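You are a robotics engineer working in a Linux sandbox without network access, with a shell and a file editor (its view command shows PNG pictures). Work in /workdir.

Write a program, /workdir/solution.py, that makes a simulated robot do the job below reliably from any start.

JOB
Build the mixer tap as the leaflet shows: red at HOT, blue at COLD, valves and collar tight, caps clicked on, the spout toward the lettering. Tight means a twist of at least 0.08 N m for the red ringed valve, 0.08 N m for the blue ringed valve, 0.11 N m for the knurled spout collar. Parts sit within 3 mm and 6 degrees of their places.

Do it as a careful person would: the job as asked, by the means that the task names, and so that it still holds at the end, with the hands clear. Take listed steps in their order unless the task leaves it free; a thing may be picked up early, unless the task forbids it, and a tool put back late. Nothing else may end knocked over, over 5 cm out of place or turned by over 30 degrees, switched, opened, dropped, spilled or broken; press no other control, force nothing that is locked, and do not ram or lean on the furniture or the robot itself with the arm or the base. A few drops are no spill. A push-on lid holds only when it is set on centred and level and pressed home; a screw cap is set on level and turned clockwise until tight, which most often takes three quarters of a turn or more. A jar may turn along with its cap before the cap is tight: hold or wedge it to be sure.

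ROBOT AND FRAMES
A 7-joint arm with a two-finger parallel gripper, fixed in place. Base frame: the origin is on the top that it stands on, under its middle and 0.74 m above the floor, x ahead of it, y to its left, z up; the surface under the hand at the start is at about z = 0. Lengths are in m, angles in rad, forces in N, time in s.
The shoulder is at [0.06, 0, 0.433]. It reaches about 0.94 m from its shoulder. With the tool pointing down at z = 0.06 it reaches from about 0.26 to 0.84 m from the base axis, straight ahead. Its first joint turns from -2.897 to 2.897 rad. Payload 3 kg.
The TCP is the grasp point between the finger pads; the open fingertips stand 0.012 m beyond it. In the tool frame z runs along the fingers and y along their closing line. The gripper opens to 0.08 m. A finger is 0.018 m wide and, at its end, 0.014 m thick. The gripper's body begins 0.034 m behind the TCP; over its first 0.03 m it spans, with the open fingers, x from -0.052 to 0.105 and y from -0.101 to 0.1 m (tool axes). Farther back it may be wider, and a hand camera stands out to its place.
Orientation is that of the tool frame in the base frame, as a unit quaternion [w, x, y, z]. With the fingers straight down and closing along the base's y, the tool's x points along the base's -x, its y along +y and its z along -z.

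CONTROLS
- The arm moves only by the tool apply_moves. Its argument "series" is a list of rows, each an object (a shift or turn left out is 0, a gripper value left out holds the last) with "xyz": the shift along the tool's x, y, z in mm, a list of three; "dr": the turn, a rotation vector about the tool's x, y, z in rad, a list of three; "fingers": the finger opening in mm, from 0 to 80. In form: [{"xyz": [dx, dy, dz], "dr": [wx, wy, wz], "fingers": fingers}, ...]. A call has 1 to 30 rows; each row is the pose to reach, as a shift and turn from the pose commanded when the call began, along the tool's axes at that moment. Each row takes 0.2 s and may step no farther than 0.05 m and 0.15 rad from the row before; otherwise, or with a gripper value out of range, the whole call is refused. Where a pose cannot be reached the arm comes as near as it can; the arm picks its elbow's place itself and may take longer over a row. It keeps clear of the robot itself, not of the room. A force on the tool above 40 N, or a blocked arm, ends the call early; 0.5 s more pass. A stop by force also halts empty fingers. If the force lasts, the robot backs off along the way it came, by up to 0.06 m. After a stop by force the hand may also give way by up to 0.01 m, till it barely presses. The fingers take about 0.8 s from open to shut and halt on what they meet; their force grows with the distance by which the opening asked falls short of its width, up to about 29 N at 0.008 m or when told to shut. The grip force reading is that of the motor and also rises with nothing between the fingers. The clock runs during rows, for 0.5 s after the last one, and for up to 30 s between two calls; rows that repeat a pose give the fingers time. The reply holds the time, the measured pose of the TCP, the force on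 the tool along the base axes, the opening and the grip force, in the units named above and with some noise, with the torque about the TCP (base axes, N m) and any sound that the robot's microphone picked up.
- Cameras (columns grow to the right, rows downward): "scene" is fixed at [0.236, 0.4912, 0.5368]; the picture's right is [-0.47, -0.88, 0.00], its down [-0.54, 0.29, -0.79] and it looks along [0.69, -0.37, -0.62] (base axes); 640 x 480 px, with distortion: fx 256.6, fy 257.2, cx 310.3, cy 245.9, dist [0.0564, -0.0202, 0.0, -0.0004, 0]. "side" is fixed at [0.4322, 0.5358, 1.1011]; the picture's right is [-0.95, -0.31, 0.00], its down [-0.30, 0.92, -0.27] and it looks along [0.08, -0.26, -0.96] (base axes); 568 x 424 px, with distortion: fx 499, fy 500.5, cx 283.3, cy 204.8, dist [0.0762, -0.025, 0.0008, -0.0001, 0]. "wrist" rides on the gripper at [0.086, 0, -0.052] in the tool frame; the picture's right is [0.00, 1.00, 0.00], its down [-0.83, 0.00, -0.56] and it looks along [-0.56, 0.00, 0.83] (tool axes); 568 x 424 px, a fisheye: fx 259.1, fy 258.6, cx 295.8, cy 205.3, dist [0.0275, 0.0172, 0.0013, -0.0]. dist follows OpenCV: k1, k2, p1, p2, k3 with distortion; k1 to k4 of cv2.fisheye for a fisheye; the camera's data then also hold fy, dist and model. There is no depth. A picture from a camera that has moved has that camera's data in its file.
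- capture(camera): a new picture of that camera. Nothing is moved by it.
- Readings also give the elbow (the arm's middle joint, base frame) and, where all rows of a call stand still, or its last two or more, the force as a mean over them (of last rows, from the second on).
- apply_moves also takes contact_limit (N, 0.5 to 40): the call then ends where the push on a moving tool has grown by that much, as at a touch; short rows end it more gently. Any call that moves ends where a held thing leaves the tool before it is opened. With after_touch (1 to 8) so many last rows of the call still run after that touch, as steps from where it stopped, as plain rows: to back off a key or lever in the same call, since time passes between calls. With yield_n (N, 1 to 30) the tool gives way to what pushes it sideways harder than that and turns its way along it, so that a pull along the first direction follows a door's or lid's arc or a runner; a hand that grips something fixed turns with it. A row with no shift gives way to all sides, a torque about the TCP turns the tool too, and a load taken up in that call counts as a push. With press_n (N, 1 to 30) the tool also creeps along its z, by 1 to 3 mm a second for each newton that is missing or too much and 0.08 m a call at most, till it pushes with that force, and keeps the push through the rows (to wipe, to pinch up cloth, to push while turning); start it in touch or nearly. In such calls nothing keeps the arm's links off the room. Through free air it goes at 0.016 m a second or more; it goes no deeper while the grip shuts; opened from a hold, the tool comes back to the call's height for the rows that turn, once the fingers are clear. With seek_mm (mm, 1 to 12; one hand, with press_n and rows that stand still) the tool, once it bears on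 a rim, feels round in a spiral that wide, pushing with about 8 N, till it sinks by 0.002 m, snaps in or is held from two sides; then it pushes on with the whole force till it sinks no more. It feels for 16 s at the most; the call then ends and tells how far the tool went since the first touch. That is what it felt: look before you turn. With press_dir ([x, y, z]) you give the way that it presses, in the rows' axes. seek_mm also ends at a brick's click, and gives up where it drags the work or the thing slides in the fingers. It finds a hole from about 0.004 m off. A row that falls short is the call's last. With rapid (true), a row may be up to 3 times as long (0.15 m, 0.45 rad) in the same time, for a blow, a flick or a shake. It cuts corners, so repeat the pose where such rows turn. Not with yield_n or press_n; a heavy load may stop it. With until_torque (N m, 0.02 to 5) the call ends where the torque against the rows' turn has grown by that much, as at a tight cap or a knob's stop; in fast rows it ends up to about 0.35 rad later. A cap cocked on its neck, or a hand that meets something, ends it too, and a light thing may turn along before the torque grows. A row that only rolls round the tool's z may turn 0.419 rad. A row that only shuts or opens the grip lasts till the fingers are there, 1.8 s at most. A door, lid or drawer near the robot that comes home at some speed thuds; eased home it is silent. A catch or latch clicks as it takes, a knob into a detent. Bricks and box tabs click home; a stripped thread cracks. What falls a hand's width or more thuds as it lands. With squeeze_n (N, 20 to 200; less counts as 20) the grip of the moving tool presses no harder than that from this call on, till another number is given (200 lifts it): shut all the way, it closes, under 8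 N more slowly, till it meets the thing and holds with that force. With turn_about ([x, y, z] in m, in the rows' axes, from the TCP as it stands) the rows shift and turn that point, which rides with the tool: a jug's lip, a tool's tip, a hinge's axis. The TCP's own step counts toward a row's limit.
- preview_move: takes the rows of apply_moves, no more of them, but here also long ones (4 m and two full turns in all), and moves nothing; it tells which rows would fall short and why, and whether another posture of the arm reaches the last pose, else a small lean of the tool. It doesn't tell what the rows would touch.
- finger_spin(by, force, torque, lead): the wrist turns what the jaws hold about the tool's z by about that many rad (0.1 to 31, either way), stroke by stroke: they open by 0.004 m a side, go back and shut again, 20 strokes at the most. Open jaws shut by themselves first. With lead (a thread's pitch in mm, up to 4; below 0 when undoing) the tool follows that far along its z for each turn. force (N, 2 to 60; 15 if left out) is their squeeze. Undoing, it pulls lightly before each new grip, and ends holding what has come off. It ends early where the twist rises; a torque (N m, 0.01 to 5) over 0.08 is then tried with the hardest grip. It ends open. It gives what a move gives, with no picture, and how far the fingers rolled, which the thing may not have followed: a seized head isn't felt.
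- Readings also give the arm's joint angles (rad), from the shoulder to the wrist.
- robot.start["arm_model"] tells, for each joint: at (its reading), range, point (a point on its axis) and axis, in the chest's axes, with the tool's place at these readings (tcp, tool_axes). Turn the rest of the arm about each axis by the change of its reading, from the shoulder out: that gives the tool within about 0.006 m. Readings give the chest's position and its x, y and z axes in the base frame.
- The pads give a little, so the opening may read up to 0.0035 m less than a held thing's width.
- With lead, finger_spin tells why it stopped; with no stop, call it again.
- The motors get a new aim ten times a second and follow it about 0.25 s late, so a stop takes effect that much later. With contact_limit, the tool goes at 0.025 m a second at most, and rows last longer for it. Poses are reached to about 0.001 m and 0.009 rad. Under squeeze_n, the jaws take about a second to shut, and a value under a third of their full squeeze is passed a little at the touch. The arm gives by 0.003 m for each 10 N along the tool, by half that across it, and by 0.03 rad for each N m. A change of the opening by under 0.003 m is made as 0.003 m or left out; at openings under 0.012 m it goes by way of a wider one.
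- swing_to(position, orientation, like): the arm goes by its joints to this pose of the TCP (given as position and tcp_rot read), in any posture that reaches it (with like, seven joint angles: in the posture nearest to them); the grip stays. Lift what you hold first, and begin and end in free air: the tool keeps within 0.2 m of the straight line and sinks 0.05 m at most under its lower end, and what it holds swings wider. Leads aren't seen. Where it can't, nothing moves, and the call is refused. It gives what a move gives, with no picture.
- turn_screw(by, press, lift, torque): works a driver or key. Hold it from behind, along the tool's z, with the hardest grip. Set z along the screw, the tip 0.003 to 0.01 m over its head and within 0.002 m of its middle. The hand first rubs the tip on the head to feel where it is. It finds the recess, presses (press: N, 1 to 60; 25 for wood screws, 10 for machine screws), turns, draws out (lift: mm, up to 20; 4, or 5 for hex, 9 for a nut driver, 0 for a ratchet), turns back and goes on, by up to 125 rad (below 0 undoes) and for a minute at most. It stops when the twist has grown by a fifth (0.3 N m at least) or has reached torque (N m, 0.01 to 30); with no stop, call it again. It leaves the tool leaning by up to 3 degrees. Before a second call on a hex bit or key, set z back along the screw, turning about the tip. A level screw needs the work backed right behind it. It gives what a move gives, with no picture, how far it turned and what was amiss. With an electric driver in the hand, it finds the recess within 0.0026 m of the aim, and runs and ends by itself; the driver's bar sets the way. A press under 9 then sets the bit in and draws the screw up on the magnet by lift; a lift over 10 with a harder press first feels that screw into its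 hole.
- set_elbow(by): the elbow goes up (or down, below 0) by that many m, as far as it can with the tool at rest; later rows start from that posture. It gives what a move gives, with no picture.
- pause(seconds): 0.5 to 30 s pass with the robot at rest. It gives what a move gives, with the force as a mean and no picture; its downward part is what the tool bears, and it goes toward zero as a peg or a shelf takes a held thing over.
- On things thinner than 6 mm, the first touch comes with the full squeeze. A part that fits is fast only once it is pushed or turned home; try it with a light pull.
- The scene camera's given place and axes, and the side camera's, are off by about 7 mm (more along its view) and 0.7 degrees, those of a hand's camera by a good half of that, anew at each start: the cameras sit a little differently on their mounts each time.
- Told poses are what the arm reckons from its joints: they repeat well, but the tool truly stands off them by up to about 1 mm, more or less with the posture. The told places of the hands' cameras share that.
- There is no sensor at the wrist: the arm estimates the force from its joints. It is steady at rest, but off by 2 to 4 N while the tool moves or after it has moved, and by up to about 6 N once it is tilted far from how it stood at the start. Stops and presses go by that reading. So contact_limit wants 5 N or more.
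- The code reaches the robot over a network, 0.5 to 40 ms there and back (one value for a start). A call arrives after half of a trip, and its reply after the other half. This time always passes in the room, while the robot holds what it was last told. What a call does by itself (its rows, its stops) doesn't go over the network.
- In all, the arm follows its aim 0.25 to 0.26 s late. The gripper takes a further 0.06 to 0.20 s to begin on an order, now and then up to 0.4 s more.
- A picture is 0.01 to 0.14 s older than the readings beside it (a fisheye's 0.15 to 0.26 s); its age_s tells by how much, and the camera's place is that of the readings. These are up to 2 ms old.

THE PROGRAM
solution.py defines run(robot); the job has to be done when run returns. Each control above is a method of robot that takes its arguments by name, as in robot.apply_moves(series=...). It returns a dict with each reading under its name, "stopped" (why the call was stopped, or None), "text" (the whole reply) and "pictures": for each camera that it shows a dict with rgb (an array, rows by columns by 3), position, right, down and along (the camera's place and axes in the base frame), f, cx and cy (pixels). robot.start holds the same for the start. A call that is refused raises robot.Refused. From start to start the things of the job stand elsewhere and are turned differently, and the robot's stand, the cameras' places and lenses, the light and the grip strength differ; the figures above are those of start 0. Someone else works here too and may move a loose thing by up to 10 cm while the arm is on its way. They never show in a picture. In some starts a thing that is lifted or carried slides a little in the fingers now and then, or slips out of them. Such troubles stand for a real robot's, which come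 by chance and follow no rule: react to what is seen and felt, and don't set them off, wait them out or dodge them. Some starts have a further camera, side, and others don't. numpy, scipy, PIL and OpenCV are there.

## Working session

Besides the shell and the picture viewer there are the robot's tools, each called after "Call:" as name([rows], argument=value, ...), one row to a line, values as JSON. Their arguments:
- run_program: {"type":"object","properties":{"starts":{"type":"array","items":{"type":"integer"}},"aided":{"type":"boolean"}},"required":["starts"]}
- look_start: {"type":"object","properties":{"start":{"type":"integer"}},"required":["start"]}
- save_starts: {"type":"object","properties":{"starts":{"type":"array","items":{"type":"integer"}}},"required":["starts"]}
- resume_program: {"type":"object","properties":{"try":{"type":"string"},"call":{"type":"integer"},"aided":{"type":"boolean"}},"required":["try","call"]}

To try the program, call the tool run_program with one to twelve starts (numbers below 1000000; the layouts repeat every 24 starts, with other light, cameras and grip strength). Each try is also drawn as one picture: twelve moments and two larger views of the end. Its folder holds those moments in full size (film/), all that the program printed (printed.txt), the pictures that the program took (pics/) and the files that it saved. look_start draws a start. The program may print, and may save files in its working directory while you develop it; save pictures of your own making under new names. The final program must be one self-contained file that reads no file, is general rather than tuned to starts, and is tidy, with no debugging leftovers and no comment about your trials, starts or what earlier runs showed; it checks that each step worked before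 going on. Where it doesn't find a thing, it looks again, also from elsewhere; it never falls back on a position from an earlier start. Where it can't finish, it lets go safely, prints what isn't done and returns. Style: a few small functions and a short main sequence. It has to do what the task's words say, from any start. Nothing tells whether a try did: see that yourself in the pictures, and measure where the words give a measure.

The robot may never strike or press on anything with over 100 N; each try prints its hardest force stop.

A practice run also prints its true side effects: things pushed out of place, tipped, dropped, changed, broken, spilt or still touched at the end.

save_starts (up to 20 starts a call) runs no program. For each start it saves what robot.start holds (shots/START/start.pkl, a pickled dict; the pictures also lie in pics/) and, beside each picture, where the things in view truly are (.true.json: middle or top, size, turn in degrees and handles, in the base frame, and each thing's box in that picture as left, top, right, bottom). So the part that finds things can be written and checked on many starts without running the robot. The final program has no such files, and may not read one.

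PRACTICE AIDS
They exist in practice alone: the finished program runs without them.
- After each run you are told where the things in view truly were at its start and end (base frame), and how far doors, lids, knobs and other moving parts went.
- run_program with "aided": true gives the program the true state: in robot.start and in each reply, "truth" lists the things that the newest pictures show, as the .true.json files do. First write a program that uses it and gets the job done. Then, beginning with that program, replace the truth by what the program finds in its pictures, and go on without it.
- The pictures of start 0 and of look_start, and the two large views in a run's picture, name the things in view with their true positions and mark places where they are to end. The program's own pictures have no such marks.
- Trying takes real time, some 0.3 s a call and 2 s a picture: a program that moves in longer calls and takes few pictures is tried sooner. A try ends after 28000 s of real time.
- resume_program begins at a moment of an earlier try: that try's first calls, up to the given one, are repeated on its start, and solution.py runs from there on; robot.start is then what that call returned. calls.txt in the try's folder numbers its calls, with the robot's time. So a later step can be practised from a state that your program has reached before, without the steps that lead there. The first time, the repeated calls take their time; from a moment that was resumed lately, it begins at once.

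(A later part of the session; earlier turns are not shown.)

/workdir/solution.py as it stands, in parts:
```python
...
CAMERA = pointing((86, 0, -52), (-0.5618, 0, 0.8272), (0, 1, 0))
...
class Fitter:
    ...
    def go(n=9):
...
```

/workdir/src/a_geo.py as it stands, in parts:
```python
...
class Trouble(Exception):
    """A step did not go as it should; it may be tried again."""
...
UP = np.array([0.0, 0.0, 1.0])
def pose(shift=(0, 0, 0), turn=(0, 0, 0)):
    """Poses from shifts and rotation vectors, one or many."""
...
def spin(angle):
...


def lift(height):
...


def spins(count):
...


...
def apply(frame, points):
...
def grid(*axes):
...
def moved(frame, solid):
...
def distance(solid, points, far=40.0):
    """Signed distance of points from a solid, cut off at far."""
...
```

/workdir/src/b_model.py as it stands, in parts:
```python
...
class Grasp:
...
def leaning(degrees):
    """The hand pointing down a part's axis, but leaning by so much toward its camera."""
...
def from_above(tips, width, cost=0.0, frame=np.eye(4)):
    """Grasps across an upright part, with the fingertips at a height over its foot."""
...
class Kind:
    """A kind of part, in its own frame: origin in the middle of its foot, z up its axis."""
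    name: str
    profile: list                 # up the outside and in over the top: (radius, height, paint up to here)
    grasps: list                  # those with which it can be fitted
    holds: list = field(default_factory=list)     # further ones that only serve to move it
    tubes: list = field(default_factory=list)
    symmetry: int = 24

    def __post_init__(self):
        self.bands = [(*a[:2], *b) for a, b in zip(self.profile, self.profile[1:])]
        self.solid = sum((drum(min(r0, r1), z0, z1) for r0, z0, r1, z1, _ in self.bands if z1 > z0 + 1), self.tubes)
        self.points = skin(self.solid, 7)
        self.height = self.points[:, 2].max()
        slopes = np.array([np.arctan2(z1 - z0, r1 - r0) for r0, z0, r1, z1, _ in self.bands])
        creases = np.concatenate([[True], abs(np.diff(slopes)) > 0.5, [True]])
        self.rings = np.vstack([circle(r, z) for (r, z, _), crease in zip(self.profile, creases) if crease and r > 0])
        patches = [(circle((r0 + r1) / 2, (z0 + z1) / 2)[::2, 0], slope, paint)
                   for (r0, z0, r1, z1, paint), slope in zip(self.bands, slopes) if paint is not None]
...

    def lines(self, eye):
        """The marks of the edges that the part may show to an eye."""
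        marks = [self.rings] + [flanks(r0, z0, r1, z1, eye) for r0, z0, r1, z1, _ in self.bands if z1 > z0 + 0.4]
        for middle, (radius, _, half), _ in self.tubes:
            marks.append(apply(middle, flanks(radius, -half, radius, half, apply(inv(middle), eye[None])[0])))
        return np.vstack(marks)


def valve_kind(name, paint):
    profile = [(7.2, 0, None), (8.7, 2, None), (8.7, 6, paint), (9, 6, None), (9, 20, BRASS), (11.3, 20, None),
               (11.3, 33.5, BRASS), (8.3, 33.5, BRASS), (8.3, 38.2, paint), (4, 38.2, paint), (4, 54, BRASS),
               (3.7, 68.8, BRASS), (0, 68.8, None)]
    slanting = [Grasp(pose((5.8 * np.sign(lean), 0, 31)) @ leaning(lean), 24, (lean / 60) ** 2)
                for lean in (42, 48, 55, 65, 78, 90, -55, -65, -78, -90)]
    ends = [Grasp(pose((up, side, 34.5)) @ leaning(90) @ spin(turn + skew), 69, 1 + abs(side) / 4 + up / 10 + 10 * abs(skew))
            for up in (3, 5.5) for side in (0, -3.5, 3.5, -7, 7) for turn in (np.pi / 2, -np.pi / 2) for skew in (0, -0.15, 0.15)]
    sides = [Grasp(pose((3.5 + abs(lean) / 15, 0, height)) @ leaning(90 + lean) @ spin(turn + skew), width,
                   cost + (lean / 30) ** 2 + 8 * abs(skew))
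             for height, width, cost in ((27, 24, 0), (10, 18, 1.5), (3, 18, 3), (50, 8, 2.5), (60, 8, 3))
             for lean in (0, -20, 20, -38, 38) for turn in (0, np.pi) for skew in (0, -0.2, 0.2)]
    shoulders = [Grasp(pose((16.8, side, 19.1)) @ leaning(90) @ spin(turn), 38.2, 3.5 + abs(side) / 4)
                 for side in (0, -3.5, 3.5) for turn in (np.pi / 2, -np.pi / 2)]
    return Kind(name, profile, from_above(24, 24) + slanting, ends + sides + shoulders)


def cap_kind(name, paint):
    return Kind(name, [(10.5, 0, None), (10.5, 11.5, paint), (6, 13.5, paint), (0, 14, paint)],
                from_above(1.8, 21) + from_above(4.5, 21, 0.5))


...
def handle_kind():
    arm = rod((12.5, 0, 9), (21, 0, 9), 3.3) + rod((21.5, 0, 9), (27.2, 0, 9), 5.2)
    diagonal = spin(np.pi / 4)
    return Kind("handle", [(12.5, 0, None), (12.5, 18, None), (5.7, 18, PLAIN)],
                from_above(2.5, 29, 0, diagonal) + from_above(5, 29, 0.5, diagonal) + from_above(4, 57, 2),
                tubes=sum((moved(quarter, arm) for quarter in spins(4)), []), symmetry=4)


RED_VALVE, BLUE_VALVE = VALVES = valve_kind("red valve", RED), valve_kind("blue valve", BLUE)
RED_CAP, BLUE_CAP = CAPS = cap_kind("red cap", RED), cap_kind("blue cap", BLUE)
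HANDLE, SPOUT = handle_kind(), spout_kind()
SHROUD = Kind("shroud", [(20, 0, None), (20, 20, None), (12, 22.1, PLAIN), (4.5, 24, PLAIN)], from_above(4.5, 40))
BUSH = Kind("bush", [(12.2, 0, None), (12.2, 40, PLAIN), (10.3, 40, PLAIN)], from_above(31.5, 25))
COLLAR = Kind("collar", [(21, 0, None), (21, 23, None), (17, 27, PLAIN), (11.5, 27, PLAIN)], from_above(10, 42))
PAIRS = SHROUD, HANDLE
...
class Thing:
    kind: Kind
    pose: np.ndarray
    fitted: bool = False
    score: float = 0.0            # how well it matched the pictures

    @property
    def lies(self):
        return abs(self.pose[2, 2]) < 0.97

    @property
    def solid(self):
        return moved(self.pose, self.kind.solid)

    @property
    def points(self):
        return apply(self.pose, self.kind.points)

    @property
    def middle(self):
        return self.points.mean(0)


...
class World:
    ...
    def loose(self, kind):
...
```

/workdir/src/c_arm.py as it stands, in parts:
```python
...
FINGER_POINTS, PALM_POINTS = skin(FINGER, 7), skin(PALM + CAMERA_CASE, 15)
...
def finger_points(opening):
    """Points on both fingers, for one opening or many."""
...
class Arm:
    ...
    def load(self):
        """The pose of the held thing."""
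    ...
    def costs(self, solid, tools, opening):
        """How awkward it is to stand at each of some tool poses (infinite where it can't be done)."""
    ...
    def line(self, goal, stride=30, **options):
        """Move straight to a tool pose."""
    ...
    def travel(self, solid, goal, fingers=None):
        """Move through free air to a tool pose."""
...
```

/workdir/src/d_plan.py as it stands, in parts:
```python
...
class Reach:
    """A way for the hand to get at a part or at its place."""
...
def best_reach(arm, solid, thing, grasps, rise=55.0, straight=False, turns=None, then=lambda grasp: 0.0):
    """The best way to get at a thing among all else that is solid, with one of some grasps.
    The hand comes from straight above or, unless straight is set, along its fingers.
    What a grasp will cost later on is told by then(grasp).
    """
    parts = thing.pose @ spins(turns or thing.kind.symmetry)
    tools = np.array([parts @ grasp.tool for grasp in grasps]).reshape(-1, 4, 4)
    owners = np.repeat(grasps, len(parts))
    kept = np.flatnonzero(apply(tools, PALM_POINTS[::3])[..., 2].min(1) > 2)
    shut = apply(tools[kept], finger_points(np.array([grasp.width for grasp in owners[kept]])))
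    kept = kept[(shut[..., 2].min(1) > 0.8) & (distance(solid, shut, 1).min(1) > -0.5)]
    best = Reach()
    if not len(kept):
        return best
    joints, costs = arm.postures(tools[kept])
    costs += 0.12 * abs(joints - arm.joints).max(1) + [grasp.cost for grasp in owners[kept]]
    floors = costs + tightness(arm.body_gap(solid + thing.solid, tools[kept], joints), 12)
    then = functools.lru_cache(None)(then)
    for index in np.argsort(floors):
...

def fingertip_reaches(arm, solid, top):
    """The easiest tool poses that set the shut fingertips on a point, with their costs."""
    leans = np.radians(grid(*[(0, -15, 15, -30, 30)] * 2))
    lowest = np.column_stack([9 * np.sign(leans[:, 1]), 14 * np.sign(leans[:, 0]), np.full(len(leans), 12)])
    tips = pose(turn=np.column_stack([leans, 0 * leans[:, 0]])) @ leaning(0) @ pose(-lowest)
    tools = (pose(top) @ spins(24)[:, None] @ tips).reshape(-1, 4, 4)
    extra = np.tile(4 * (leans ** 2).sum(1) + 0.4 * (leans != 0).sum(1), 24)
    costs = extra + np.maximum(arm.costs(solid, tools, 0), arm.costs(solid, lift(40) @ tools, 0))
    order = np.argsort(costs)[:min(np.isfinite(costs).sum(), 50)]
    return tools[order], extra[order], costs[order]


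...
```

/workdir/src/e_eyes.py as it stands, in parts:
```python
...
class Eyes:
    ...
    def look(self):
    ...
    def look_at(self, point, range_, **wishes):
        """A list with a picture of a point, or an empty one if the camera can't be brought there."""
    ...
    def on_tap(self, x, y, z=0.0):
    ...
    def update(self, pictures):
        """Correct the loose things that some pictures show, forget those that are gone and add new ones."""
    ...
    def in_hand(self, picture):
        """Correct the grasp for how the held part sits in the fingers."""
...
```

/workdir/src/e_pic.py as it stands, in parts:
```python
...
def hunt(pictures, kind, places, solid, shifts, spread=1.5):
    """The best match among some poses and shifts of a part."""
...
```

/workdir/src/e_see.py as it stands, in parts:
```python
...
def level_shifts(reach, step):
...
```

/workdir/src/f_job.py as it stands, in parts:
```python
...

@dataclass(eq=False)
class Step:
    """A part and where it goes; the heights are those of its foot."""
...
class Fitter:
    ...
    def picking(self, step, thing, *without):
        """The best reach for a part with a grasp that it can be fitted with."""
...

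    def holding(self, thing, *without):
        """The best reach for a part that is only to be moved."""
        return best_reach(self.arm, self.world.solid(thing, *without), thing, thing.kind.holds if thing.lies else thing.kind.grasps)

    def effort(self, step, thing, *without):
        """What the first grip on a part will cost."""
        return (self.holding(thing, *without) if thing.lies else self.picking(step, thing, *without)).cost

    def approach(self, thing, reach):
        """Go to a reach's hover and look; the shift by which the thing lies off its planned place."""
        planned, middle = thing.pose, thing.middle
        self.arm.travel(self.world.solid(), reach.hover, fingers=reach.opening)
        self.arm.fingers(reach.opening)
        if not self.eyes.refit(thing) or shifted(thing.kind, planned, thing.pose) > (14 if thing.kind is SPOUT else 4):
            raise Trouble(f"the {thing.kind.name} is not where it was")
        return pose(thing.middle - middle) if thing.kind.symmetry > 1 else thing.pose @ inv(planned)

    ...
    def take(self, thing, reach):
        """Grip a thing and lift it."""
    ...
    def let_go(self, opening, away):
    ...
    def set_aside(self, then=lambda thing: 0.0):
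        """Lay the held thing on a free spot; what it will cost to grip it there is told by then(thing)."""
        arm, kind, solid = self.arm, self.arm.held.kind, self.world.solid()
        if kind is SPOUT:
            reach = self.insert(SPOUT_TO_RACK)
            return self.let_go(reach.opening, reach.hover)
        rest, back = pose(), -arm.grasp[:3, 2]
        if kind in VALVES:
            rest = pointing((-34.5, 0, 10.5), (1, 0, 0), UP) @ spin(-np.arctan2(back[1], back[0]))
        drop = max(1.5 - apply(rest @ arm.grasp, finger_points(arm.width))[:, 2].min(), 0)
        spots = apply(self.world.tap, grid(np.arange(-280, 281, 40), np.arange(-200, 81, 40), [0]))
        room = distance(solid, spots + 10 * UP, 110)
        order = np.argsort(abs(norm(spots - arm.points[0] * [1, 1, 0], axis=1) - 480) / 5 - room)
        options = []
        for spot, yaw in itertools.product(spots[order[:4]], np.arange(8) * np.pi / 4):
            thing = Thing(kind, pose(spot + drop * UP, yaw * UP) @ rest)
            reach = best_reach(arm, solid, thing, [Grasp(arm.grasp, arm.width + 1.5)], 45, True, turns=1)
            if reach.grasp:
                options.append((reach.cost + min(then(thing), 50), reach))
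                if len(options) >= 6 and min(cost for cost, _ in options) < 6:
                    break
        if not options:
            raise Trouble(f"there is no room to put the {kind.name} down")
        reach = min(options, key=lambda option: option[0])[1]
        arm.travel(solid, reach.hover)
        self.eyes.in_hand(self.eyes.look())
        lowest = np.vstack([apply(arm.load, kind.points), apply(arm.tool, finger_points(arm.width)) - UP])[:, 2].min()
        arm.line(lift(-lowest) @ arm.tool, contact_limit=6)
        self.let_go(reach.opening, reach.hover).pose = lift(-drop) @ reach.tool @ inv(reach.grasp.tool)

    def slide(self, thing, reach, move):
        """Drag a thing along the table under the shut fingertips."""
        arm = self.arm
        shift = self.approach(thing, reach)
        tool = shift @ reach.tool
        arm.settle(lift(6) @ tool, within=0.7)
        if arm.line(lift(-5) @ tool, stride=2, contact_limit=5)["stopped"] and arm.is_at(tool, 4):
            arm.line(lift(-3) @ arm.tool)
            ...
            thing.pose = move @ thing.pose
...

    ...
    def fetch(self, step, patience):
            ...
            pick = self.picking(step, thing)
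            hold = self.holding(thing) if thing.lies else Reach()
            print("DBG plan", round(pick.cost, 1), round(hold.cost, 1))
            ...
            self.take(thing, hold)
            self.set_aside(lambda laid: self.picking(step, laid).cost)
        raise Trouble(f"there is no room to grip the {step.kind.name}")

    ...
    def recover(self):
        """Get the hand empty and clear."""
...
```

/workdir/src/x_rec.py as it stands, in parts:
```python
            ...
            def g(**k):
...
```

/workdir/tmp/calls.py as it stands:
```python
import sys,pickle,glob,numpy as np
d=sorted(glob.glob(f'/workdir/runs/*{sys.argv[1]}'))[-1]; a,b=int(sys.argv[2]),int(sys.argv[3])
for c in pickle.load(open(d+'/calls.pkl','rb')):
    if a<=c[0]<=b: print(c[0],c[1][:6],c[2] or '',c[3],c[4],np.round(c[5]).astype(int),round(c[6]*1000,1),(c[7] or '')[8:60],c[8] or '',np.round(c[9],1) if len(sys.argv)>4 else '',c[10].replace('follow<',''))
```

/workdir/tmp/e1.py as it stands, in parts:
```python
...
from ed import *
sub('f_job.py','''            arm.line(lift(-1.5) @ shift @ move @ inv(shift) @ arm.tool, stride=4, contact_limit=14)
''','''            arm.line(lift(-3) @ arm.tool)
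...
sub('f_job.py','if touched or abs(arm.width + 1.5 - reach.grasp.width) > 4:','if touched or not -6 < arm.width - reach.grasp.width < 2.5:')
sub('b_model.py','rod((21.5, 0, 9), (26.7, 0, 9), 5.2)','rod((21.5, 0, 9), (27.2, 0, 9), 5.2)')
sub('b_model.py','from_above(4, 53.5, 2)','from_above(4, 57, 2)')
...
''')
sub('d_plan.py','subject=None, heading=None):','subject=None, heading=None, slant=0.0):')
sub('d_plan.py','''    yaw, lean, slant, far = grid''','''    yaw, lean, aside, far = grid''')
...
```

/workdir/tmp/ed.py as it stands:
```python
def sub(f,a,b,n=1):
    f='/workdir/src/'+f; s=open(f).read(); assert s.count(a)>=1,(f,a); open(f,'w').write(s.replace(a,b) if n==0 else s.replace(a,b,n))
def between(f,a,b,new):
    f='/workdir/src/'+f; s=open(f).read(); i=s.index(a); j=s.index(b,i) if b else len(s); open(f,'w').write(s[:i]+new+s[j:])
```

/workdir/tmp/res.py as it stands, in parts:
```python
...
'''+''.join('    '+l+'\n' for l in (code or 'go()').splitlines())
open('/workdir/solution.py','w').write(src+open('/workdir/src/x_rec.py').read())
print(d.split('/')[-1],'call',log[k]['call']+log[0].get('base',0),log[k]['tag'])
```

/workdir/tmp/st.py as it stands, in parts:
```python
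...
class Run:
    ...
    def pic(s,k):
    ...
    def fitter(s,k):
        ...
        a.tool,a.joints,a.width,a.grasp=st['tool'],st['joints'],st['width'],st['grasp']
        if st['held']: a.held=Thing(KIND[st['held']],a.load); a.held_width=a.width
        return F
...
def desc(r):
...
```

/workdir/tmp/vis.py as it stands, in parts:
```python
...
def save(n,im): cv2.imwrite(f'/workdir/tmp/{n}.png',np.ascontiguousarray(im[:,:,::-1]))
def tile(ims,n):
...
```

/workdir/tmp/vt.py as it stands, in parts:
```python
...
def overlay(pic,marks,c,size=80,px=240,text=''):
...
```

Call:
resume_program(try="027_start80", call=294, aided=true)

```text
start 80: the program ran to its end; ended at 681 s after 63 calls; force stops 0; side effects: none; picture: runs/029_start80/film.png
truly, at the start (base frame, m): valve shroud middle [0.11, 0.45, 0.012], turned 42.0 degrees; cross handle middle [0.189, 0.141, 0.009], turned -91.0 degrees; valve shroud middle [0.734, 0.361, 0.012], turned -5.0 degrees; cross handle middle [0.499, 0.175, 0.009], turned 81.0 degrees; spout bush middle [0.403, 0.158, 0.02], turned 150.0 degrees; swan neck spout middle [0.616, 0.455, 0.106], turned 90.0 degrees; red ringed valve middle [0.39, 0.512, 0.011], turned 111.0 degrees; red handle cap middle [0.145, 0.286, 0.007], turned 101.0 degrees; blue ringed valve middle [0.442, 0.516, 0.011], turned -56.0 degrees; blue handle cap middle [0.661, 0.389, 0.007], turned -42.0 degrees; knurled spout collar middle [0.657, 0.302, 0.014], turned 27.0 degrees; leaflet middle [0.331, 0.653, 0.133], turned -4.0 degrees
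truly, at the end (base frame, m): valve shroud middle [0.31, 0.321, 0.086], turned 43.0 degrees; cross handle middle [0.49, 0.32, 0.107], turned -86.0 degrees; valve shroud middle [0.49, 0.32, 0.086], turned 86.0 degrees; cross handle middle [0.31, 0.32, 0.107], turned 90.0 degrees; spout bush middle [0.403, 0.158, 0.02], turned 150.0 degrees; swan neck spout middle [0.616, 0.455, 0.106], turned 90.0 degrees; red handle cap middle [0.31, 0.32, 0.123], turned 85.0 degrees; knurled spout collar middle [0.657, 0.302, 0.014], turned 27.0 degrees; leaflet middle [0.331, 0.653, 0.133], turned -4.0 degrees
 | cpu 6
```

```bash
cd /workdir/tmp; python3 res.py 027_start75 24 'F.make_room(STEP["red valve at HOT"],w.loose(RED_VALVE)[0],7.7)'
```

```text
027_start75 call 102 ['look', 'look_at', 'find', 'fetch', 'fit']
```

Call:
resume_program(try="027_start75", call=102, aided=true)

```text
start 75: the program ran to its end; ended at 251 s after 11 calls; force stops 1, the hardest at 40 N; side effects: hot valve is still touched; picture: runs/030_start75/film.png
truly, at the start (base frame, m): valve shroud middle [0.758, -0.303, 0.012], turned 28.0 degrees; cross handle middle [0.796, -0.166, 0.009], turned -180.0 degrees; valve shroud middle [0.09, -0.317, 0.012], turned -116.0 degrees; cross handle middle [0.221, -0.255, 0.009], turned -111.0 degrees; spout bush middle [0.616, -0.102, 0.02], turned -88.0 degrees; swan neck spout middle [0.234, -0.405, 0.106], turned -90.0 degrees; red ringed valve middle [0.545, -0.377, 0.011], turned 37.0 degrees; red handle cap middle [0.577, -0.147, 0.007], turned 140.0 degrees; blue ringed valve middle [0.416, -0.446, 0.011], turned 87.0 degrees; blue handle cap middle [0.221, -0.324, 0.007], turned 103.0 degrees; knurled spout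 collar middle [0.124, -0.215, 0.014], turned -28.0 degrees
truly, at the end (base frame, m): valve shroud middle [0.758, -0.303, 0.012], turned 28.0 degrees; cross handle middle [0.796, -0.166, 0.009], turned -180.0 degrees; valve shroud middle [0.09, -0.317, 0.012], turned -116.0 degrees; cross handle middle [0.221, -0.255, 0.009], turned -111.0 degrees; spout bush middle [0.616, -0.102, 0.02], turned -88.0 degrees; swan neck spout middle [0.234, -0.405, 0.106], turned -90.0 degrees; red ringed valve middle [0.551, -0.38, 0.011], turned 38.0 degrees; red handle cap middle [0.577, -0.147, 0.007], turned 140.0 degrees; blue ringed valve middle [0.36, -0.27, 0.089], turned -135.0 degrees; blue handle cap middle [0.221, -0.324, 0.007], turned 103.0 degrees; knurled spout collar middle [0.124, -0.215, 0.014], turned -28.0 degrees; leaflet middle [0.637, -0.605, 0.133], turned -178.0 degrees
           ~~~~~~~~~~~^^^^^^^^^^^^^^^^^^^^^^^^^^^^^^^^^^^^^^^^^^^^^^^^^^^^^^^^^^^^^^^^^^^^^^^^^
  File "solution.py", line 466, in follow
    raise Trouble("the hand met something")
<run_path>.Trouble: the hand met something | cpu 1
```

```bash
cd /workdir/tmp; python3 calls.py start75 3 40; python3 res.py 027_start80 24 'thing=w.loose(BLUE_VALVE)[0]; F.take(thing,F.holding(thing))'
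```

```text
3 apply_  6 [ 542.6 -370.3   73.2] [-1  0 -1] 0.0    pass_through<travel
4 apply_  2 [ 542.4 -370.8   73.3] [-1  0 -1] 0.0    fingers<approach<slide
5 pause {'seconds': 0.5} 0 [ 542.3 -370.8   73.3] [-1  0 -1] 0.0    wait<look<refit
7 apply_ {'contact_limit': 12} 2 [ 540.9 -371.1   38.3] [-1  1  0] 0.0    line<settle
8 apply_ {'contact_limit': 5} 6 [ 541.5 -371.3   33.4] [-2  1  1] 0.0 in row 6: the force on the tool changed by as much a   line<slide
9 apply_  1 [ 541.6 -371.3   33.4] [-2  2  7] 0.0    line<slide
10 apply_ {'contact_limit': 16} 25 [ 548.4 -374.2   33.9] [ 0  0 -1] 0.0 in row 4: the force on the tool passed its limit at    line<slide
027_start80 call 106 ['look', 'look_at', 'find', 'fetch', 'fit']
```

Call:
resume_program(try="027_start80", call=106, aided=true)

```text
start 80: the program ran to its end; ended at 278 s after 15 calls; force stops 0; side effects: cold valve is still touched; picture: runs/031_start80/film.png
truly, at the start (base frame, m): valve shroud middle [0.11, 0.45, 0.012], turned 42.0 degrees; cross handle middle [0.189, 0.141, 0.009], turned -91.0 degrees; valve shroud middle [0.734, 0.361, 0.012], turned -5.0 degrees; cross handle middle [0.499, 0.175, 0.009], turned 81.0 degrees; spout bush middle [0.403, 0.158, 0.02], turned 150.0 degrees; swan neck spout middle [0.616, 0.455, 0.106], turned 90.0 degrees; red ringed valve middle [0.39, 0.512, 0.011], turned 111.0 degrees; red handle cap middle [0.145, 0.286, 0.007], turned 101.0 degrees; blue ringed valve middle [0.442, 0.516, 0.011], turned -56.0 degrees; blue handle cap middle [0.661, 0.389, 0.007], turned -42.0 degrees; knurled spout collar middle [0.657, 0.302, 0.014], turned 27.0 degrees; leaflet middle [0.331, 0.653, 0.133], turned -4.0 degrees
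truly, at the end (base frame, m): valve shroud middle [0.11, 0.45, 0.012], turned 42.0 degrees; cross handle middle [0.189, 0.141, 0.009], turned -91.0 degrees; valve shroud middle [0.734, 0.361, 0.012], turned -5.0 degrees; cross handle middle [0.499, 0.175, 0.009], turned 81.0 degrees; spout bush middle [0.403, 0.158, 0.02], turned 150.0 degrees; swan neck spout middle [0.616, 0.455, 0.106], turned 90.0 degrees; red ringed valve middle [0.31, 0.32, 0.089], turned 15.0 degrees; red handle cap middle [0.145, 0.286, 0.007], turned 101.0 degrees; blue ringed valve middle [0.345, 0.52, 0.071], turned -78.0 degrees; blue handle cap middle [0.661, 0.389, 0.007], turned -42.0 degrees; knurled spout collar middle [0.657, 0.302, 0.014], turned 27.0 degrees; leaflet middle [0.331, 0.653, 0.133], turned -4.0 degrees
 | cpu 1
```

```bash
cd /workdir/tmp; python3 calls.py start80 3 40
```

```text
3 apply_  3 [341.9 519.1  67.9] [-2 -1  0] 80.0    pass_through<travel
4 apply_  2 [341.9 519.2  67.9] [-2 -1  0] 80.0    fingers<approach<grip
5 pause {'seconds': 0.5} 0 [341.9 519.2  67.9] [-2 -1  0] 80.0    wait<look<refit
7 apply_ {'contact_limit': 12} 1 [345.2 518.9  68.8] [-2  0  0] 80.0    line<settle
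8 apply_ {'contact_limit': 9} 2 [344.3 519.3  13.7] [0 0 0] 80.0    line<grip
9 apply_ {'contact_limit': 12} 1 [345.4 518.8  13.4] [ 0 -1  0] 80.0    line<settle
10 apply_  2 [345.6 518.9  13.5] [ 0 -1  0] 68.3    fingers<grip<take
11 apply_  1 [345.6 518.7  17.9] [0 0 0] 68.3    line<take
12 apply_  2 [345.1 519.4  73.6] [-1 -1  0] 68.3    line<take
13 pause {'seconds': 0.5} 0 [345.1 519.5  73.6] [-1 -1  0] 68.3    wait<look<take
```

```bash
cd /workdir/tmp; python3 - <<'EOF'
from ed import *
sub('b_model.py','for up in (3, 5.5) for side','for up in (4.2, 6) for side')
sub('b_model.py','from_above(1.8, 21)','from_above(2.3, 21)')
sub('b_model.py','''@dataclass(eq=False)
class Kind:''','''def turning_holds(width, *heights):
    """Slanting grasps with which a round part can be given a quarter turn from one rest to another."""
    return [Grasp(lift(height) @ leaning(lean) @ pose((side, 0, -back)), width, abs(side) / 5 + back / 8)
            for height in heights for lean in (36, 40, 45, -58, -62, 126, 130, 135, -148, -152)
            for side in (0, -4, 4) for back in (3, 6, 8.5)]


@dataclass(eq=False)
class Kind:''')
sub('b_model.py','''    symmetry: int = 24

''','''    symmetry: int = 24
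    tilts: tuple = (0, 90, 180)   # in degrees, at which it may rest on a level top, the handiest first

''')
sub('b_model.py','''    def lines(self, eye):''','''    def resting(self, tilt):
        """The part's pose when it touches a level top at a tilt, with its middle over the origin and its x upward."""
        place = pose(turn=(0, -np.radians(tilt), 0)) @ lift(-self.height / 2)
        return lift(-apply(place, self.points)[:, 2].min()) @ place

    def lines(self, eye):''')
sub('b_model.py','slanting, ends + sides + shoulders)','slanting, ends + sides + shoulders, tilts=(90, 0))')
sub('b_model.py','from_above(4.5, 21, 0.5))','from_above(4.5, 21, 0.5), turning_holds(21, 6, 8))')
sub('b_model.py','[]), symmetry=4)','[]), symmetry=4, tilts=(0,))')
sub('b_model.py','from_above(4.5, 40))','from_above(4.5, 40), turning_holds(40, 9, 13))')
sub('b_model.py','from_above(31.5, 25))','from_above(31.5, 25), turning_holds(25, 22, 30), tilts=(0, 90))')
sub('b_model.py','from_above(10, 42))','from_above(10, 42), turning_holds(42, 10, 15))')
sub('b_model.py','''    @property
    def solid(self):
        return moved(self.pose, self.kind.solid)
''','''    @property
    def upright(self):
        return self.pose[2, 2] > 0.97

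    @property
    def rank(self):
        """Which of its kind's rests it is in."""
        return np.argmin(abs(np.cos(np.radians(self.kind.tilts)) - self.pose[2, 2]))

    @property
    def solid(self):
        return moved(self.pose, self.kind.solid)
''')
sub('d_plan.py','''def fingertip_reaches(''','''def landing(kind, grasp):
    """How best to set a held part on the table: the cost, the rest that it falls into and its pose when let go."""
    back = -grasp.tool[:3, 2]
    facing = spin(-np.arctan2(back[1], back[0]))
    hand = apply(facing @ grasp.tool, np.vstack([finger_points(grasp.width), PALM_POINTS]))
    options = [(np.inf, None, None)]
    for (rank, tilt), error in itertools.product(enumerate(kind.tilts), (0, -4, 4, -8, 8, -12, 12)):
        place = kind.resting(tilt + error)
        drop = max(3 - apply(place, hand)[:, 2].min(), 0)
        if drop < 4:
            options.append((20 * rank + abs(error) / 4 + drop, kind.resting(tilt) @ facing, lift(drop) @ place @ facing))
    return min(options, key=lambda option: option[0])


def fingertip_reaches(''')
sub('d_plan.py','shut[..., 2].min(1) > 0.8','shut[..., 2].min(1) > 1.5')
between('f_job.py','    def holding(self','    def approach','''    def holding(self, thing, *without):
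        """The best reach for a part that is only to be moved, or to be turned toward its handiest rest."""
        def turning(grasp):
            cost = landing(thing.kind, grasp)[0] - 20 * (thing.rank - 1)
            return cost / 2 if cost < 20 else np.inf

        solid = self.world.solid(thing, *without)
        if thing.upright or not thing.rank:
            return best_reach(self.arm, solid, thing, thing.kind.grasps if thing.upright else thing.kind.holds)
        return best_reach(self.arm, solid, thing, thing.kind.holds, then=turning)

    def effort(self, step, thing, *without):
        """What the first grip on a part will cost."""
        return (self.picking(step, thing, *without) if thing.upright else self.holding(thing, *without)).cost

''')
between('f_job.py','        rest, back = pose(), -arm.grasp','    def slide(','''        grasp = Grasp(arm.grasp, arm.width + 1.5)
        _, rest, release = landing(kind, grasp)
        spots = apply(self.world.tap, grid(np.arange(-280, 281, 40), np.arange(-200, 81, 40), [0]))
        room = distance(solid, spots + 10 * UP, 110)
        order = np.argsort(abs(norm(spots - arm.points[0] * [1, 1, 0], axis=1) - 480) / 5 - room)
        options = []
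        for spot, yaw in itertools.product(spots[order[:4 * (rest is not None)]], np.arange(8) * np.pi / 4):
            reach = best_reach(arm, solid, Thing(kind, pose(spot, yaw * UP) @ release), [grasp], 45, True, turns=1)
            if reach.grasp:
                laid = Thing(kind, pose(spot, yaw * UP) @ rest)
                options.append((reach.cost + min(then(laid), 50), reach, laid))
                if len(options) >= 6 and min(option[0] for option in options) < 6:
                    break
        if not options:
            raise Trouble(f"there is no room to put the {kind.name} down")
        _, reach, laid = min(options, key=lambda option: option[0])
        arm.travel(solid, reach.hover)
        self.eyes.in_hand(self.eyes.look())
        hand = apply(arm.tool, np.vstack([finger_points(arm.width), PALM_POINTS])) - 2 * UP
        arm.line(lift(-np.vstack([apply(arm.load, kind.points), hand])[:, 2].min()) @ arm.tool, contact_limit=6)
        print("DBG laid", kind.name, np.round(laid.middle), round(np.degrees(np.arccos(arm.load[2, 2]))), round(apply(arm.load, kind.points)[:, 2].min(), 1))
        self.let_go(reach.opening, reach.hover).pose = laid.pose

''')
sub('f_job.py','hold = self.holding(thing) if thing.lies else Reach()','hold = Reach() if thing.upright else self.holding(thing)')
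sub('f_job.py','self.set_aside(lambda laid: self.picking(step, laid).cost)','self.set_aside(lambda laid: (self.holding(laid) if laid.rank else self.picking(step, laid)).cost)')
EOF
cat > t10.py <<'EOF'
from st import *
R=Run('027_start76'); F=R.fitter(11); w=F.world; w.things=[t for t in w.things if t.kind is SPOUT]
for kind in (RED_CAP,SHROUD,COLLAR,BUSH):
  for tilt in kind.tilts[1:]:
    out=[]
    for yaw in (0,1,2,3,4,5):
        t=Thing(kind,pose((450,-60,0),yaw*UP)@kind.resting(tilt)); t0=time.time(); r=F.holding(t)
        if r.grasp:
            c,rest,rel=landing(kind,r.grasp); out.append(f"{desc(r)}->{np.degrees(np.arccos(rel[2,2])):.0f}/{apply(rel,kind.points)[:,2].min():.0f}")
        else: out.append('inf')
    print(kind.name,tilt,*out,round(time.time()-t0,1))
print(RED_VALVE.resting(90).round(1))
EOF
python3 t10.py
```

```text
red cap 90 inf 4.0(w21 o37 t28)->12/2 4.0(w21 o37 t28)->12/2 3.9(w21 o37 t28)->12/2 5.4(w21 o37 t50)->12/2 4.4(w21 o37 t28)->12/2 0.2
red cap 180 5.7(w21 o37 t28)->102/4 5.7(w21 o37 t28)->102/4 5.7(w21 o37 t28)->102/4 5.7(w21 o37 t28)->102/4 5.7(w21 o37 t28)->102/4 5.7(w21 o37 t28)->102/4 0.2
shroud 90 inf 1.9(w40 o56 t32)->4/-0 1.8(w40 o56 t32)->4/-0 1.7(w40 o56 t32)->4/-0 2.0(w40 o56 t50)->8/0 2.1(w40 o56 t50)->8/0 0.6
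shroud 180 1.4(w40 o56 t28)->94/0 1.4(w40 o56 t28)->94/0 1.4(w40 o56 t28)->94/0 1.4(w40 o56 t28)->94/0 1.4(w40 o56 t28)->94/0 1.4(w40 o56 t28)->94/0 1.1
collar 90 inf 1.6(w42 o58 t28)->8/-0 1.6(w42 o58 t28)->8/-0 1.5(w42 o58 t28)->8/-0 1.7(w42 o58 t50)->8/-0 1.7(w42 o58 t50)->8/-0 0.6
collar 180 1.2(w42 o58 t28)->94/0 1.2(w42 o58 t28)->94/0 1.2(w42 o58 t28)->94/0 1.2(w42 o58 t28)->94/0 1.2(w42 o58 t28)->94/0 1.2(w42 o58 t28)->94/0 1.1
bush 90 inf 1.2(w25 o41 t28)->0/0 1.1(w25 o41 t28)->0/0 1.1(w25 o41 t28)->0/0 1.8(w25 o41 t45)->4/0 1.5(w25 o41 t28)->0/0 0.1
[[ 0.   0.  -1.  34.4]
 [ 0.   1.   0.   0. ]
 [ 1.   0.   0.  11.3]
 [ 0.   0.   0.   1. ]]
```

```bash
cd /workdir/tmp; cat > c2.py <<'EOF'
def views(thing):
    pics=[]
    for rng,sl in((150,0.0),(130,0.6),(270,0.0)):
        pics+=E.look_at(thing.middle,rng,subject=thing,slant=sl,avoid=[p.eye for p in pics[1:]])
for kind in (SHROUD,COLLAR,RED_CAP,BUSH,BLUE_CAP,SHROUD,HANDLE):
  try:
    thing=min([t for t in w.loose(kind) if t.upright],key=lambda t:F.holding(t).cost)
    E.update(E.look_at(thing.middle,150,subject=thing))
    if kind is HANDLE:
        r=best_reach(a,w.solid(thing),thing,[g for g in kind.grasps if g.tool[0,2]>0.7 or g.tool[1,2]>0.5][:3]); F.take(thing,r)
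        spot=E.on_tap(0,-150,125); goals=pose(spot)@spins(8)@leaning(88); g=goals[np.argmin(a.costs(w.solid(),goals,30))]
        a.travel(w.solid(),g); t=F.let_go(60,lift(60)@g); t.pose=pose(spot*[1,1,0]); views(t); w.things.remove(t)
        continue
    keep=kind.tilts; goal=(90,180)[:1+(kind is not BUSH and not(kind is BLUE_CAP))]
    H=[Grasp(lift(h)@leaning(l)@pose((s,0,-b)),kind.grasps[0].width,abs(s)/5+b/8) for h in (kind.height*.45,kind.height*.55) for l in(-50,28,-118,140) for s in(0,-4,4) for b in(3,6,8.5)]
    for tilt in goal:
        kind.tilts=(tilt,)
        r=best_reach(a,w.solid(thing),thing,H,then=lambda g:landing(kind,g)[0])
        F.take(thing,r); F.set_aside(lambda laid:best_reach(a,w.solid(),laid,H[::3]).cost); views(thing)
        if tilt==90:
            seen=hunt([E.look()],kind,[pose(thing.middle)@s@pose(-thing.middle)@thing.pose for s in spin(np.arange(-.4,.41,.1))],w.solid(thing),level_shifts(24,2)); thing.pose=seen.pose
    kind.tilts=keep
  except Exception as e:
    print('fail',kind.name,repr(e)); kind.tilts=keep
    with contextlib.suppress(Trouble): F.recover()
EOF
python3 res.py 027_start74 11 c2.py
```

```text
027_start74 call 36 ['look', 'look_at', 'find', 'fetch', 'fit']
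```

Call:
resume_program(try="027_start74", call=36, aided=true)

```text
start 74: the program ran to its end; ended at 299 s after 150 calls; force stops 0; side effects: none; picture: runs/032_start74/film.png
truly, at the start (base frame, m): valve shroud middle [0.468, 0.34, 0.012], turned 32.0 degrees; cross handle middle [0.839, 0.177, 0.009], turned 109.0 degrees; valve shroud middle [0.331, -0.104, 0.012], turned 106.0 degrees; cross handle middle [0.354, 0.216, 0.009], turned 94.0 degrees; spout bush middle [0.639, 0.379, 0.02], turned -57.0 degrees; swan neck spout middle [0.558, -0.086, 0.106], turned -45.0 degrees; red ringed valve middle [0.705, -0.039, 0.011], turned 94.0 degrees; red handle cap middle [0.778, 0.4, 0.007], turned 37.0 degrees; blue ringed valve middle [0.622, 0.05, 0.011], turned -40.0 degrees; blue handle cap middle [0.485, -0.023, 0.007], turned 147.0 degrees; knurled spout collar middle [0.356, -0.009, 0.014], turned 111.0 degrees
truly, at the end (base frame, m): valve shroud middle [0.424, 0.359, 0.012], turned -77.0 degrees; cross handle middle [0.839, 0.177, 0.009], turned 109.0 degrees; valve shroud middle [0.36, 0.022, 0.019], turned 0.0 degrees; cross handle middle [0.306, 0.083, 0.009], turned 44.0 degrees; spout bush middle [0.574, 0.419, 0.012], turned 0.0 degrees; swan neck spout middle [0.558, -0.086, 0.106], turned -45.0 degrees; red ringed valve middle [0.705, -0.039, 0.011], turned 94.0 degrees; red handle cap middle [0.778, 0.4, 0.007], turned 37.0 degrees; blue ringed valve middle [0.622, 0.05, 0.011], turned -40.0 degrees; blue handle cap middle [0.485, -0.023, 0.007], turned 147.0 degrees; knurled spout collar middle [0.456, 0.333, 0.014], turned -74.0 degrees
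fail red cap TypeError("'NoneType' object is not subscriptable")
fail blue cap TypeError("'NoneType' object is not subscriptable")
fail shroud TypeError("'NoneType' object is not subscriptable")
fail handle Slipped('the handle slipped out of the fingers') | cpu 27
```

```bash
cd /workdir; cut -c1-140 runs/032_start74/log.txt | grep -v "elbow\|DBG hand" | sed 's/DBG //' | head -60
```

```text
[0][1][2]refit shroud 0.72 [-0.4 -0.4  0. ]
grip shroud 38.4 40 cost 2.1 tilt 28 [ 1.4  1.  -0.6  2.2 -0.2 -0.1  1.6]
event apply_moves call 18 101.6 None stopped in row 1: the held thing left the tool; the commanded pose is now the measured one [468. 30
fail shroud Slipped('the shroud slipped out of the fingers')
[4][5]refit collar 0.72 [0.2 0.7 0. ]
grip collar 41.4 42 cost 2.0 tilt 28 [-0.9  0.8  0.5  2.7 -0.   0.1 -2.3]
laid collar [472. 307.  21.] 86 20.2
[8][9][10][11]fail collar TypeError("'NoneType' object is not subscriptable")
[12]fail red cap TypeError("'NoneType' object is not subscriptable")
[13]gone collar [470. 326.  21.] 0.0
new collar [449. 337.  16.] 0.51
[14]refit bush 0.78 [0.3 0.1 0. ]
grip bush 23.9 25 cost 2.9 tilt 50 [ 0.9  1.3 -0.3  1.1 -0.6  1.1 -0.9]
laid bush [586. 418.  12.] 82 0.3
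[17][18][19][20][21]fail blue cap TypeError("'NoneType' object is not subscriptable")
[22][23]refit shroud 0.65 [0.5 0.3 0. ]
grip shroud 38.4 40 cost 2.1 tilt 28 [-1.2  0.8  0.5  2.7 -0.   0.1 -2.4]
laid shroud [360.  21.  20.] 86 0.2
[26][27][28][29]fail shroud TypeError("'NoneType' object is not subscriptable")
[30]new shroud [425. 363.  14.] 0.57
[31]refit handle 0.62 [0.2 0.3 0. ]
grip handle 23.9 29 cost 4.2 tilt 48 [ 0.5  0.9  0.2  2.1 -0.3  1.1  0.1]
event apply_moves call 147 296.8 None stopped in row 23: the held thing left the tool; the commanded pose is now the measured on [429. 1
fail handle Slipped('the handle slipped out of the fingers')
end [('shroud', 180, -77.0, 0), ('handle', 0, 109.0, 0), ('shroud', 90, 0.0, -5), ('handle', 180, 44.0, 0), ('bush', 90, 0.0, -4), ('spo
```

```bash
cd /workdir/tmp
python3 - <<'EOF'
from st import *
R=Run('032_start74')
for k,l in enumerate(R.log):
    e=R.pic(k).eye
    s=[(t['name'].split()[-1],t['tilt'],t['yaw'],int(norm(np.array(t['centre'])*1000-e))) for t in l['truth'] if t['tilt']>20 and 'valve' != t['name'].split()[-1] and norm(np.array(t['centre'])*1000-e)<200]
    if s: print(k,l['tag'][1],s)
EOF
python3 calls.py 032_start74 140 150
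```

```text
140 apply_ {'contact_limit': 9} 2 [352.6 217.2  17.1] [-1  2  1] 44.8    line<grip
141 apply_ {'contact_limit': 12} 1 [353.6 215.9  17.5] [-1  1  2] 44.8    line<settle
142 apply_  2 [354.5 216.8  18.6] [-1  2  5] 23.9    fingers<grip<take
143 apply_  1 [353.8 216.2  22.5] [-3  2 -1] 23.9    line<take
144 apply_  2 [353.8 216.7  77. ] [-2  2  0] 23.9    line<take
145 pause {'seconds': 0.5} 0 [353.5 215.9  76.9] [-1  2  0] 23.9    wait<look<take
147 apply_  30 [429.2 152.2 108.1] [-2  1 -2] 0.0 in row 23: the held thing left the tool; the command   pass_through<travel
148 apply_  2 [429.2 152.2 108.2] [-2  1 -3] 14.1    fingers<recover<run
149 apply_  2 [428.6 152.6 138.1] [-2  3 -2] 14.1    line<recoverTraceback (most recent call last):
  File "<stdin>", line 4, in <module>
  File "/workdir/tmp/st.py", line 18, in pic
    st=s.log[k]['state']; return Picture(vis.load(s.files[k]),st['mount'],st['green'],st['width'])
                                                              ~~^^^^^^^^^
TypeError: 'NoneType' object is not subscriptable
```

```bash
cd /workdir/tmp; python3 - <<'EOF'
from st import *
R=Run('032_start74')
for k,l in enumerate(R.log):
    if not l['state']: continue
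    e=(l['state']['tool']@CAMERA)[:3,3]
    s=[(t['name'].split()[-1],t['tilt'],t['yaw'],int(norm(np.array(t['centre'])*1000-e))) for t in l['truth'] if t['tilt']>20 and 'valve' != t['name'].split()[-1] and norm(np.array(t['centre'])*1000-e)<200]
    if s: print(k,l['tag'][1],s,end=' | ')
EOF
cat > c3.py <<'EOF'
w.things=[t for t in w.things if t.kind is SPOUT]
for p in ((306,83,9),(424,359,12),(360,22,19),(574,419,12)):
    pics=[]
    for rng,sl in((120,0.0),(110,0.6),(110,0.6)): pics+=E.look_at(A(p,float),rng,slant=sl,avoid=[q.eye for q in pics[1:]])
EOF
python3 res.py 032_start74 32 c3.py; tail -3 ../runs/032_start74/calls.txt; python3 - <<'EOF'
s=open('/workdir/solution.py').read().replace("if st['held']:","if 0:"); open('/workdir/solution.py','w').write(s)
EOF
```

```text
7 set_aside [('shroud', 180, -83.0, 167), ('collar', 87, -151.0, 103)] | 8 look_at [('shroud', 180, -77.0, 179), ('collar', 180, -74.0, 161)] | 9 look_at [('shroud', 180, -77.0, 178), ('collar', 180, -74.0, 152)] | 16 set_aside [('shroud', 180, -77.0, 176), ('bush', 82, -69.0, 105), ('collar', 180, -74.0, 140)] | 17 look_at [('bush', 90, 0.0, 152)] | 18 look_at [('bush', 90, 0.0, 136)] | 25 set_aside [('shroud', 86, -13.0, 104)] | 26 look_at [('shroud', 90, 0.0, 150)] | 27 look_at [('shroud', 90, 0.0, 131)] | 032_start74 call 146 ['look', 'take', 'run', 'run', '<module>']
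184 297.9 s apply_moves
185 298.8 s apply_moves
186 298.8 s capture
```

```bash
cd /workdir; sed -i 's/(574,419,12)):/(574,419,12),(456,333,14)):/' solution.py; grep -c "456,333" solution.py
```

```text
1
```

Call:
resume_program(try="032_start74", call=185, aided=true)

```text
start 74: the program ran to its end; ended at 365 s after 49 calls; force stops 0; side effects: none; picture: runs/033_start74/film.png
truly, at the start (base frame, m): valve shroud middle [0.468, 0.34, 0.012], turned 32.0 degrees; cross handle middle [0.839, 0.177, 0.009], turned 109.0 degrees; valve shroud middle [0.331, -0.104, 0.012], turned 106.0 degrees; cross handle middle [0.354, 0.216, 0.009], turned 94.0 degrees; spout bush middle [0.639, 0.379, 0.02], turned -57.0 degrees; swan neck spout middle [0.558, -0.086, 0.106], turned -45.0 degrees; red ringed valve middle [0.705, -0.039, 0.011], turned 94.0 degrees; red handle cap middle [0.778, 0.4, 0.007], turned 37.0 degrees; blue ringed valve middle [0.622, 0.05, 0.011], turned -40.0 degrees; blue handle cap middle [0.485, -0.023, 0.007], turned 147.0 degrees; knurled spout collar middle [0.356, -0.009, 0.014], turned 111.0 degrees
truly, at the end (base frame, m): valve shroud middle [0.425, 0.335, 0.012], turned -88.0 degrees; cross handle middle [0.839, 0.177, 0.009], turned 109.0 degrees; valve shroud middle [0.359, 0.022, 0.02], turned 0.0 degrees; cross handle middle [0.343, 0.185, 0.009], turned -127.0 degrees; spout bush middle [0.57, 0.42, 0.012], turned 0.0 degrees; swan neck spout middle [0.558, -0.086, 0.106], turned -45.0 degrees; red ringed valve middle [0.705, -0.039, 0.011], turned 94.0 degrees; red handle cap middle [0.778, 0.4, 0.007], turned 37.0 degrees; blue ringed valve middle [0.622, 0.05, 0.011], turned -40.0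 degrees; blue handle cap middle [0.485, -0.023, 0.007], turned 147.0 degrees; knurled spout collar middle [0.471, 0.351, 0.014], turned -43.0 degrees
 | cpu 3
```

```bash
cd /workdir/tmp; python3 - <<'EOF'
from st import *
R=Run('033_start74'); P=((306,83,9),(424,359,12),(360,22,19),(574,419,12),(456,333,14)); ims=[]
for j in range(3):
  for i,p in enumerate(P): ims.append(overlay(R.pic(1+3*i+j),[],np.array(p,float),66,220,f'{1+3*i+j}'))
R=Run('032_start74'); 
for k in (30,31): ims.append(overlay(R.pic(k),[],np.array([354,216,9.]),66,220,'upright'))
vis.save('a',vis.tile(ims,5))
EOF
```

```text
(no output)
```

View /workdir/tmp/a.png

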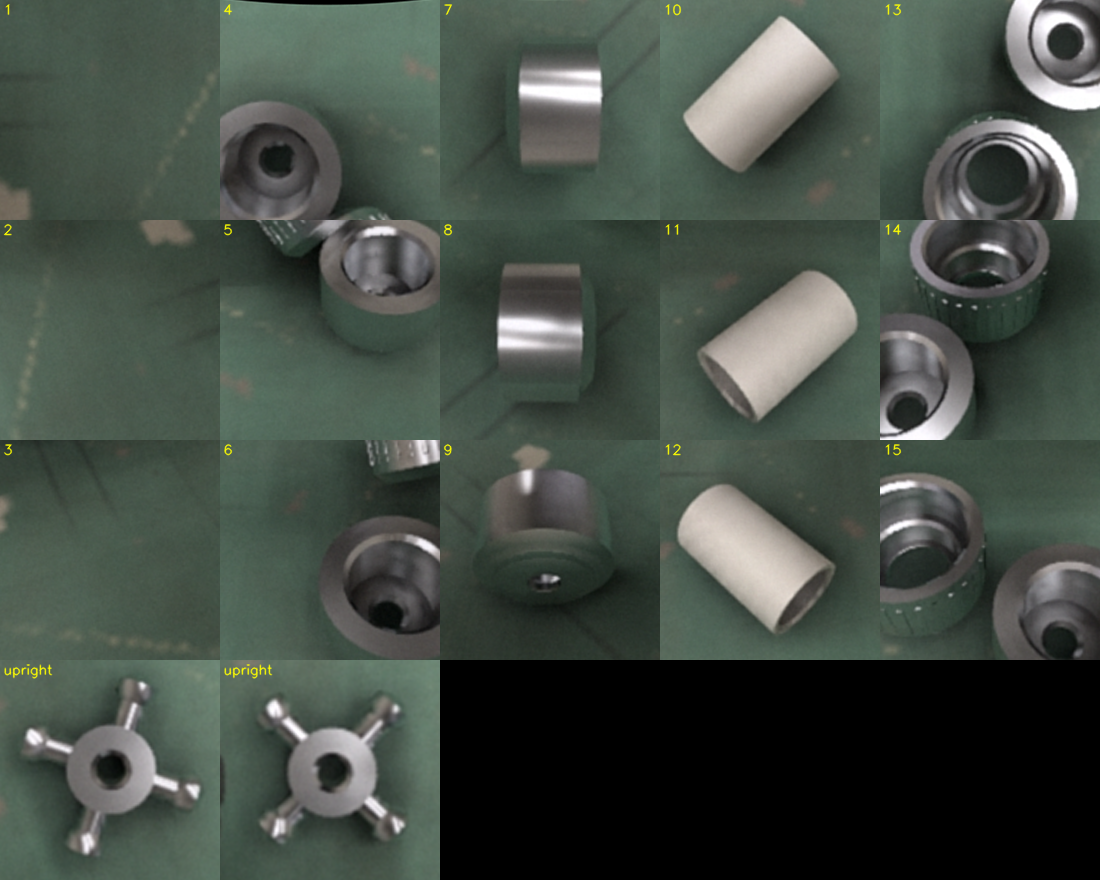

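```bash
cd /workdir/tmp; python3 - <<'EOF'
from st import *
R=Run('033_start74'); ims=[]
C=[]
for k,l in enumerate(R.log):
    if not l['state']: continue
    e=(l['state']['tool']@CAMERA)[:3,3]
    for t in l['truth']:
        if t['name']=='cross handle' and t['centre'][0]<.5: C.append((norm(np.array(t['centre'])*1000-e),k,t))
for d,k,t in sorted(C,key=lambda c:c[0])[:4]: print(round(d),k,t); ims.append(overlay(R.pic(k),[],np.array(t['centre'])*1000,66,260,f'{k}'))
vis.save('a',vis.tile(ims,4))
EOF
```

```text
118 3 {'name': 'cross handle', 'centre': [0.343, 0.185, 0.009], 'size': [0.057, 0.057, 0.018], 'yaw': -127.0, 'tilt': 180, 'foot_top_z': [0.0, 0.018]}
157 14 {'name': 'cross handle', 'centre': [0.343, 0.185, 0.009], 'size': [0.057, 0.057, 0.018], 'yaw': -127.0, 'tilt': 180, 'foot_top_z': [0.0, 0.018]}
165 6 {'name': 'cross handle', 'centre': [0.343, 0.185, 0.009], 'size': [0.057, 0.057, 0.018], 'yaw': -127.0, 'tilt': 180, 'foot_top_z': [0.0, 0.018]}
169 1 {'name': 'cross handle', 'centre': [0.343, 0.185, 0.009], 'size': [0.057, 0.057, 0.018], 'yaw': -127.0, 'tilt': 180, 'foot_top_z': [0.0, 0.018]}
```

View /workdir/tmp/a.png

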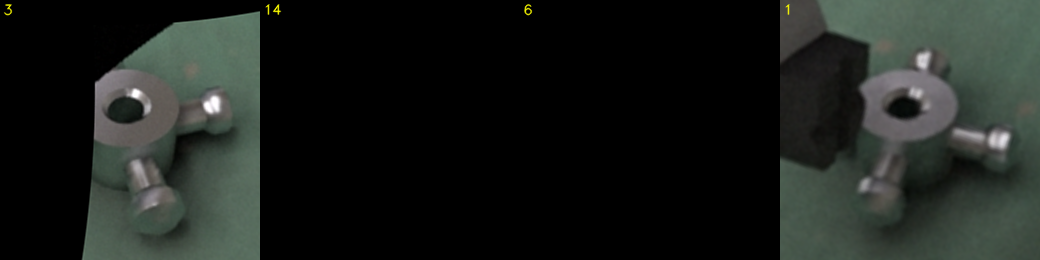

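```bash
cd /workdir/tmp; cat > c3.py <<'EOF'
w.things=[t for t in w.things if t.kind is SPOUT]
import pickle
T=[t for t in robot.capture(camera='scene')['truth'] if t['name']=='cross handle']
for t in T:
    p=A(t['centre'])*1000; print(p,t['tilt'])
    for rng,sl,h in((100,0.0,None),(100,0.6,np.radians(t['yaw'])),(100,0.6,np.radians(t['yaw'])+np.pi/2)): E.look_at(p,rng,slant=sl,heading=h)
EOF
python3 res.py 033_start74 15 c3.py; tail -1 ../runs/033_start74/calls.txt
```

```text
033_start74 call 48 ['look', 'look_at', 'run', 'run', '<module>']
234 364.9 s capture
```

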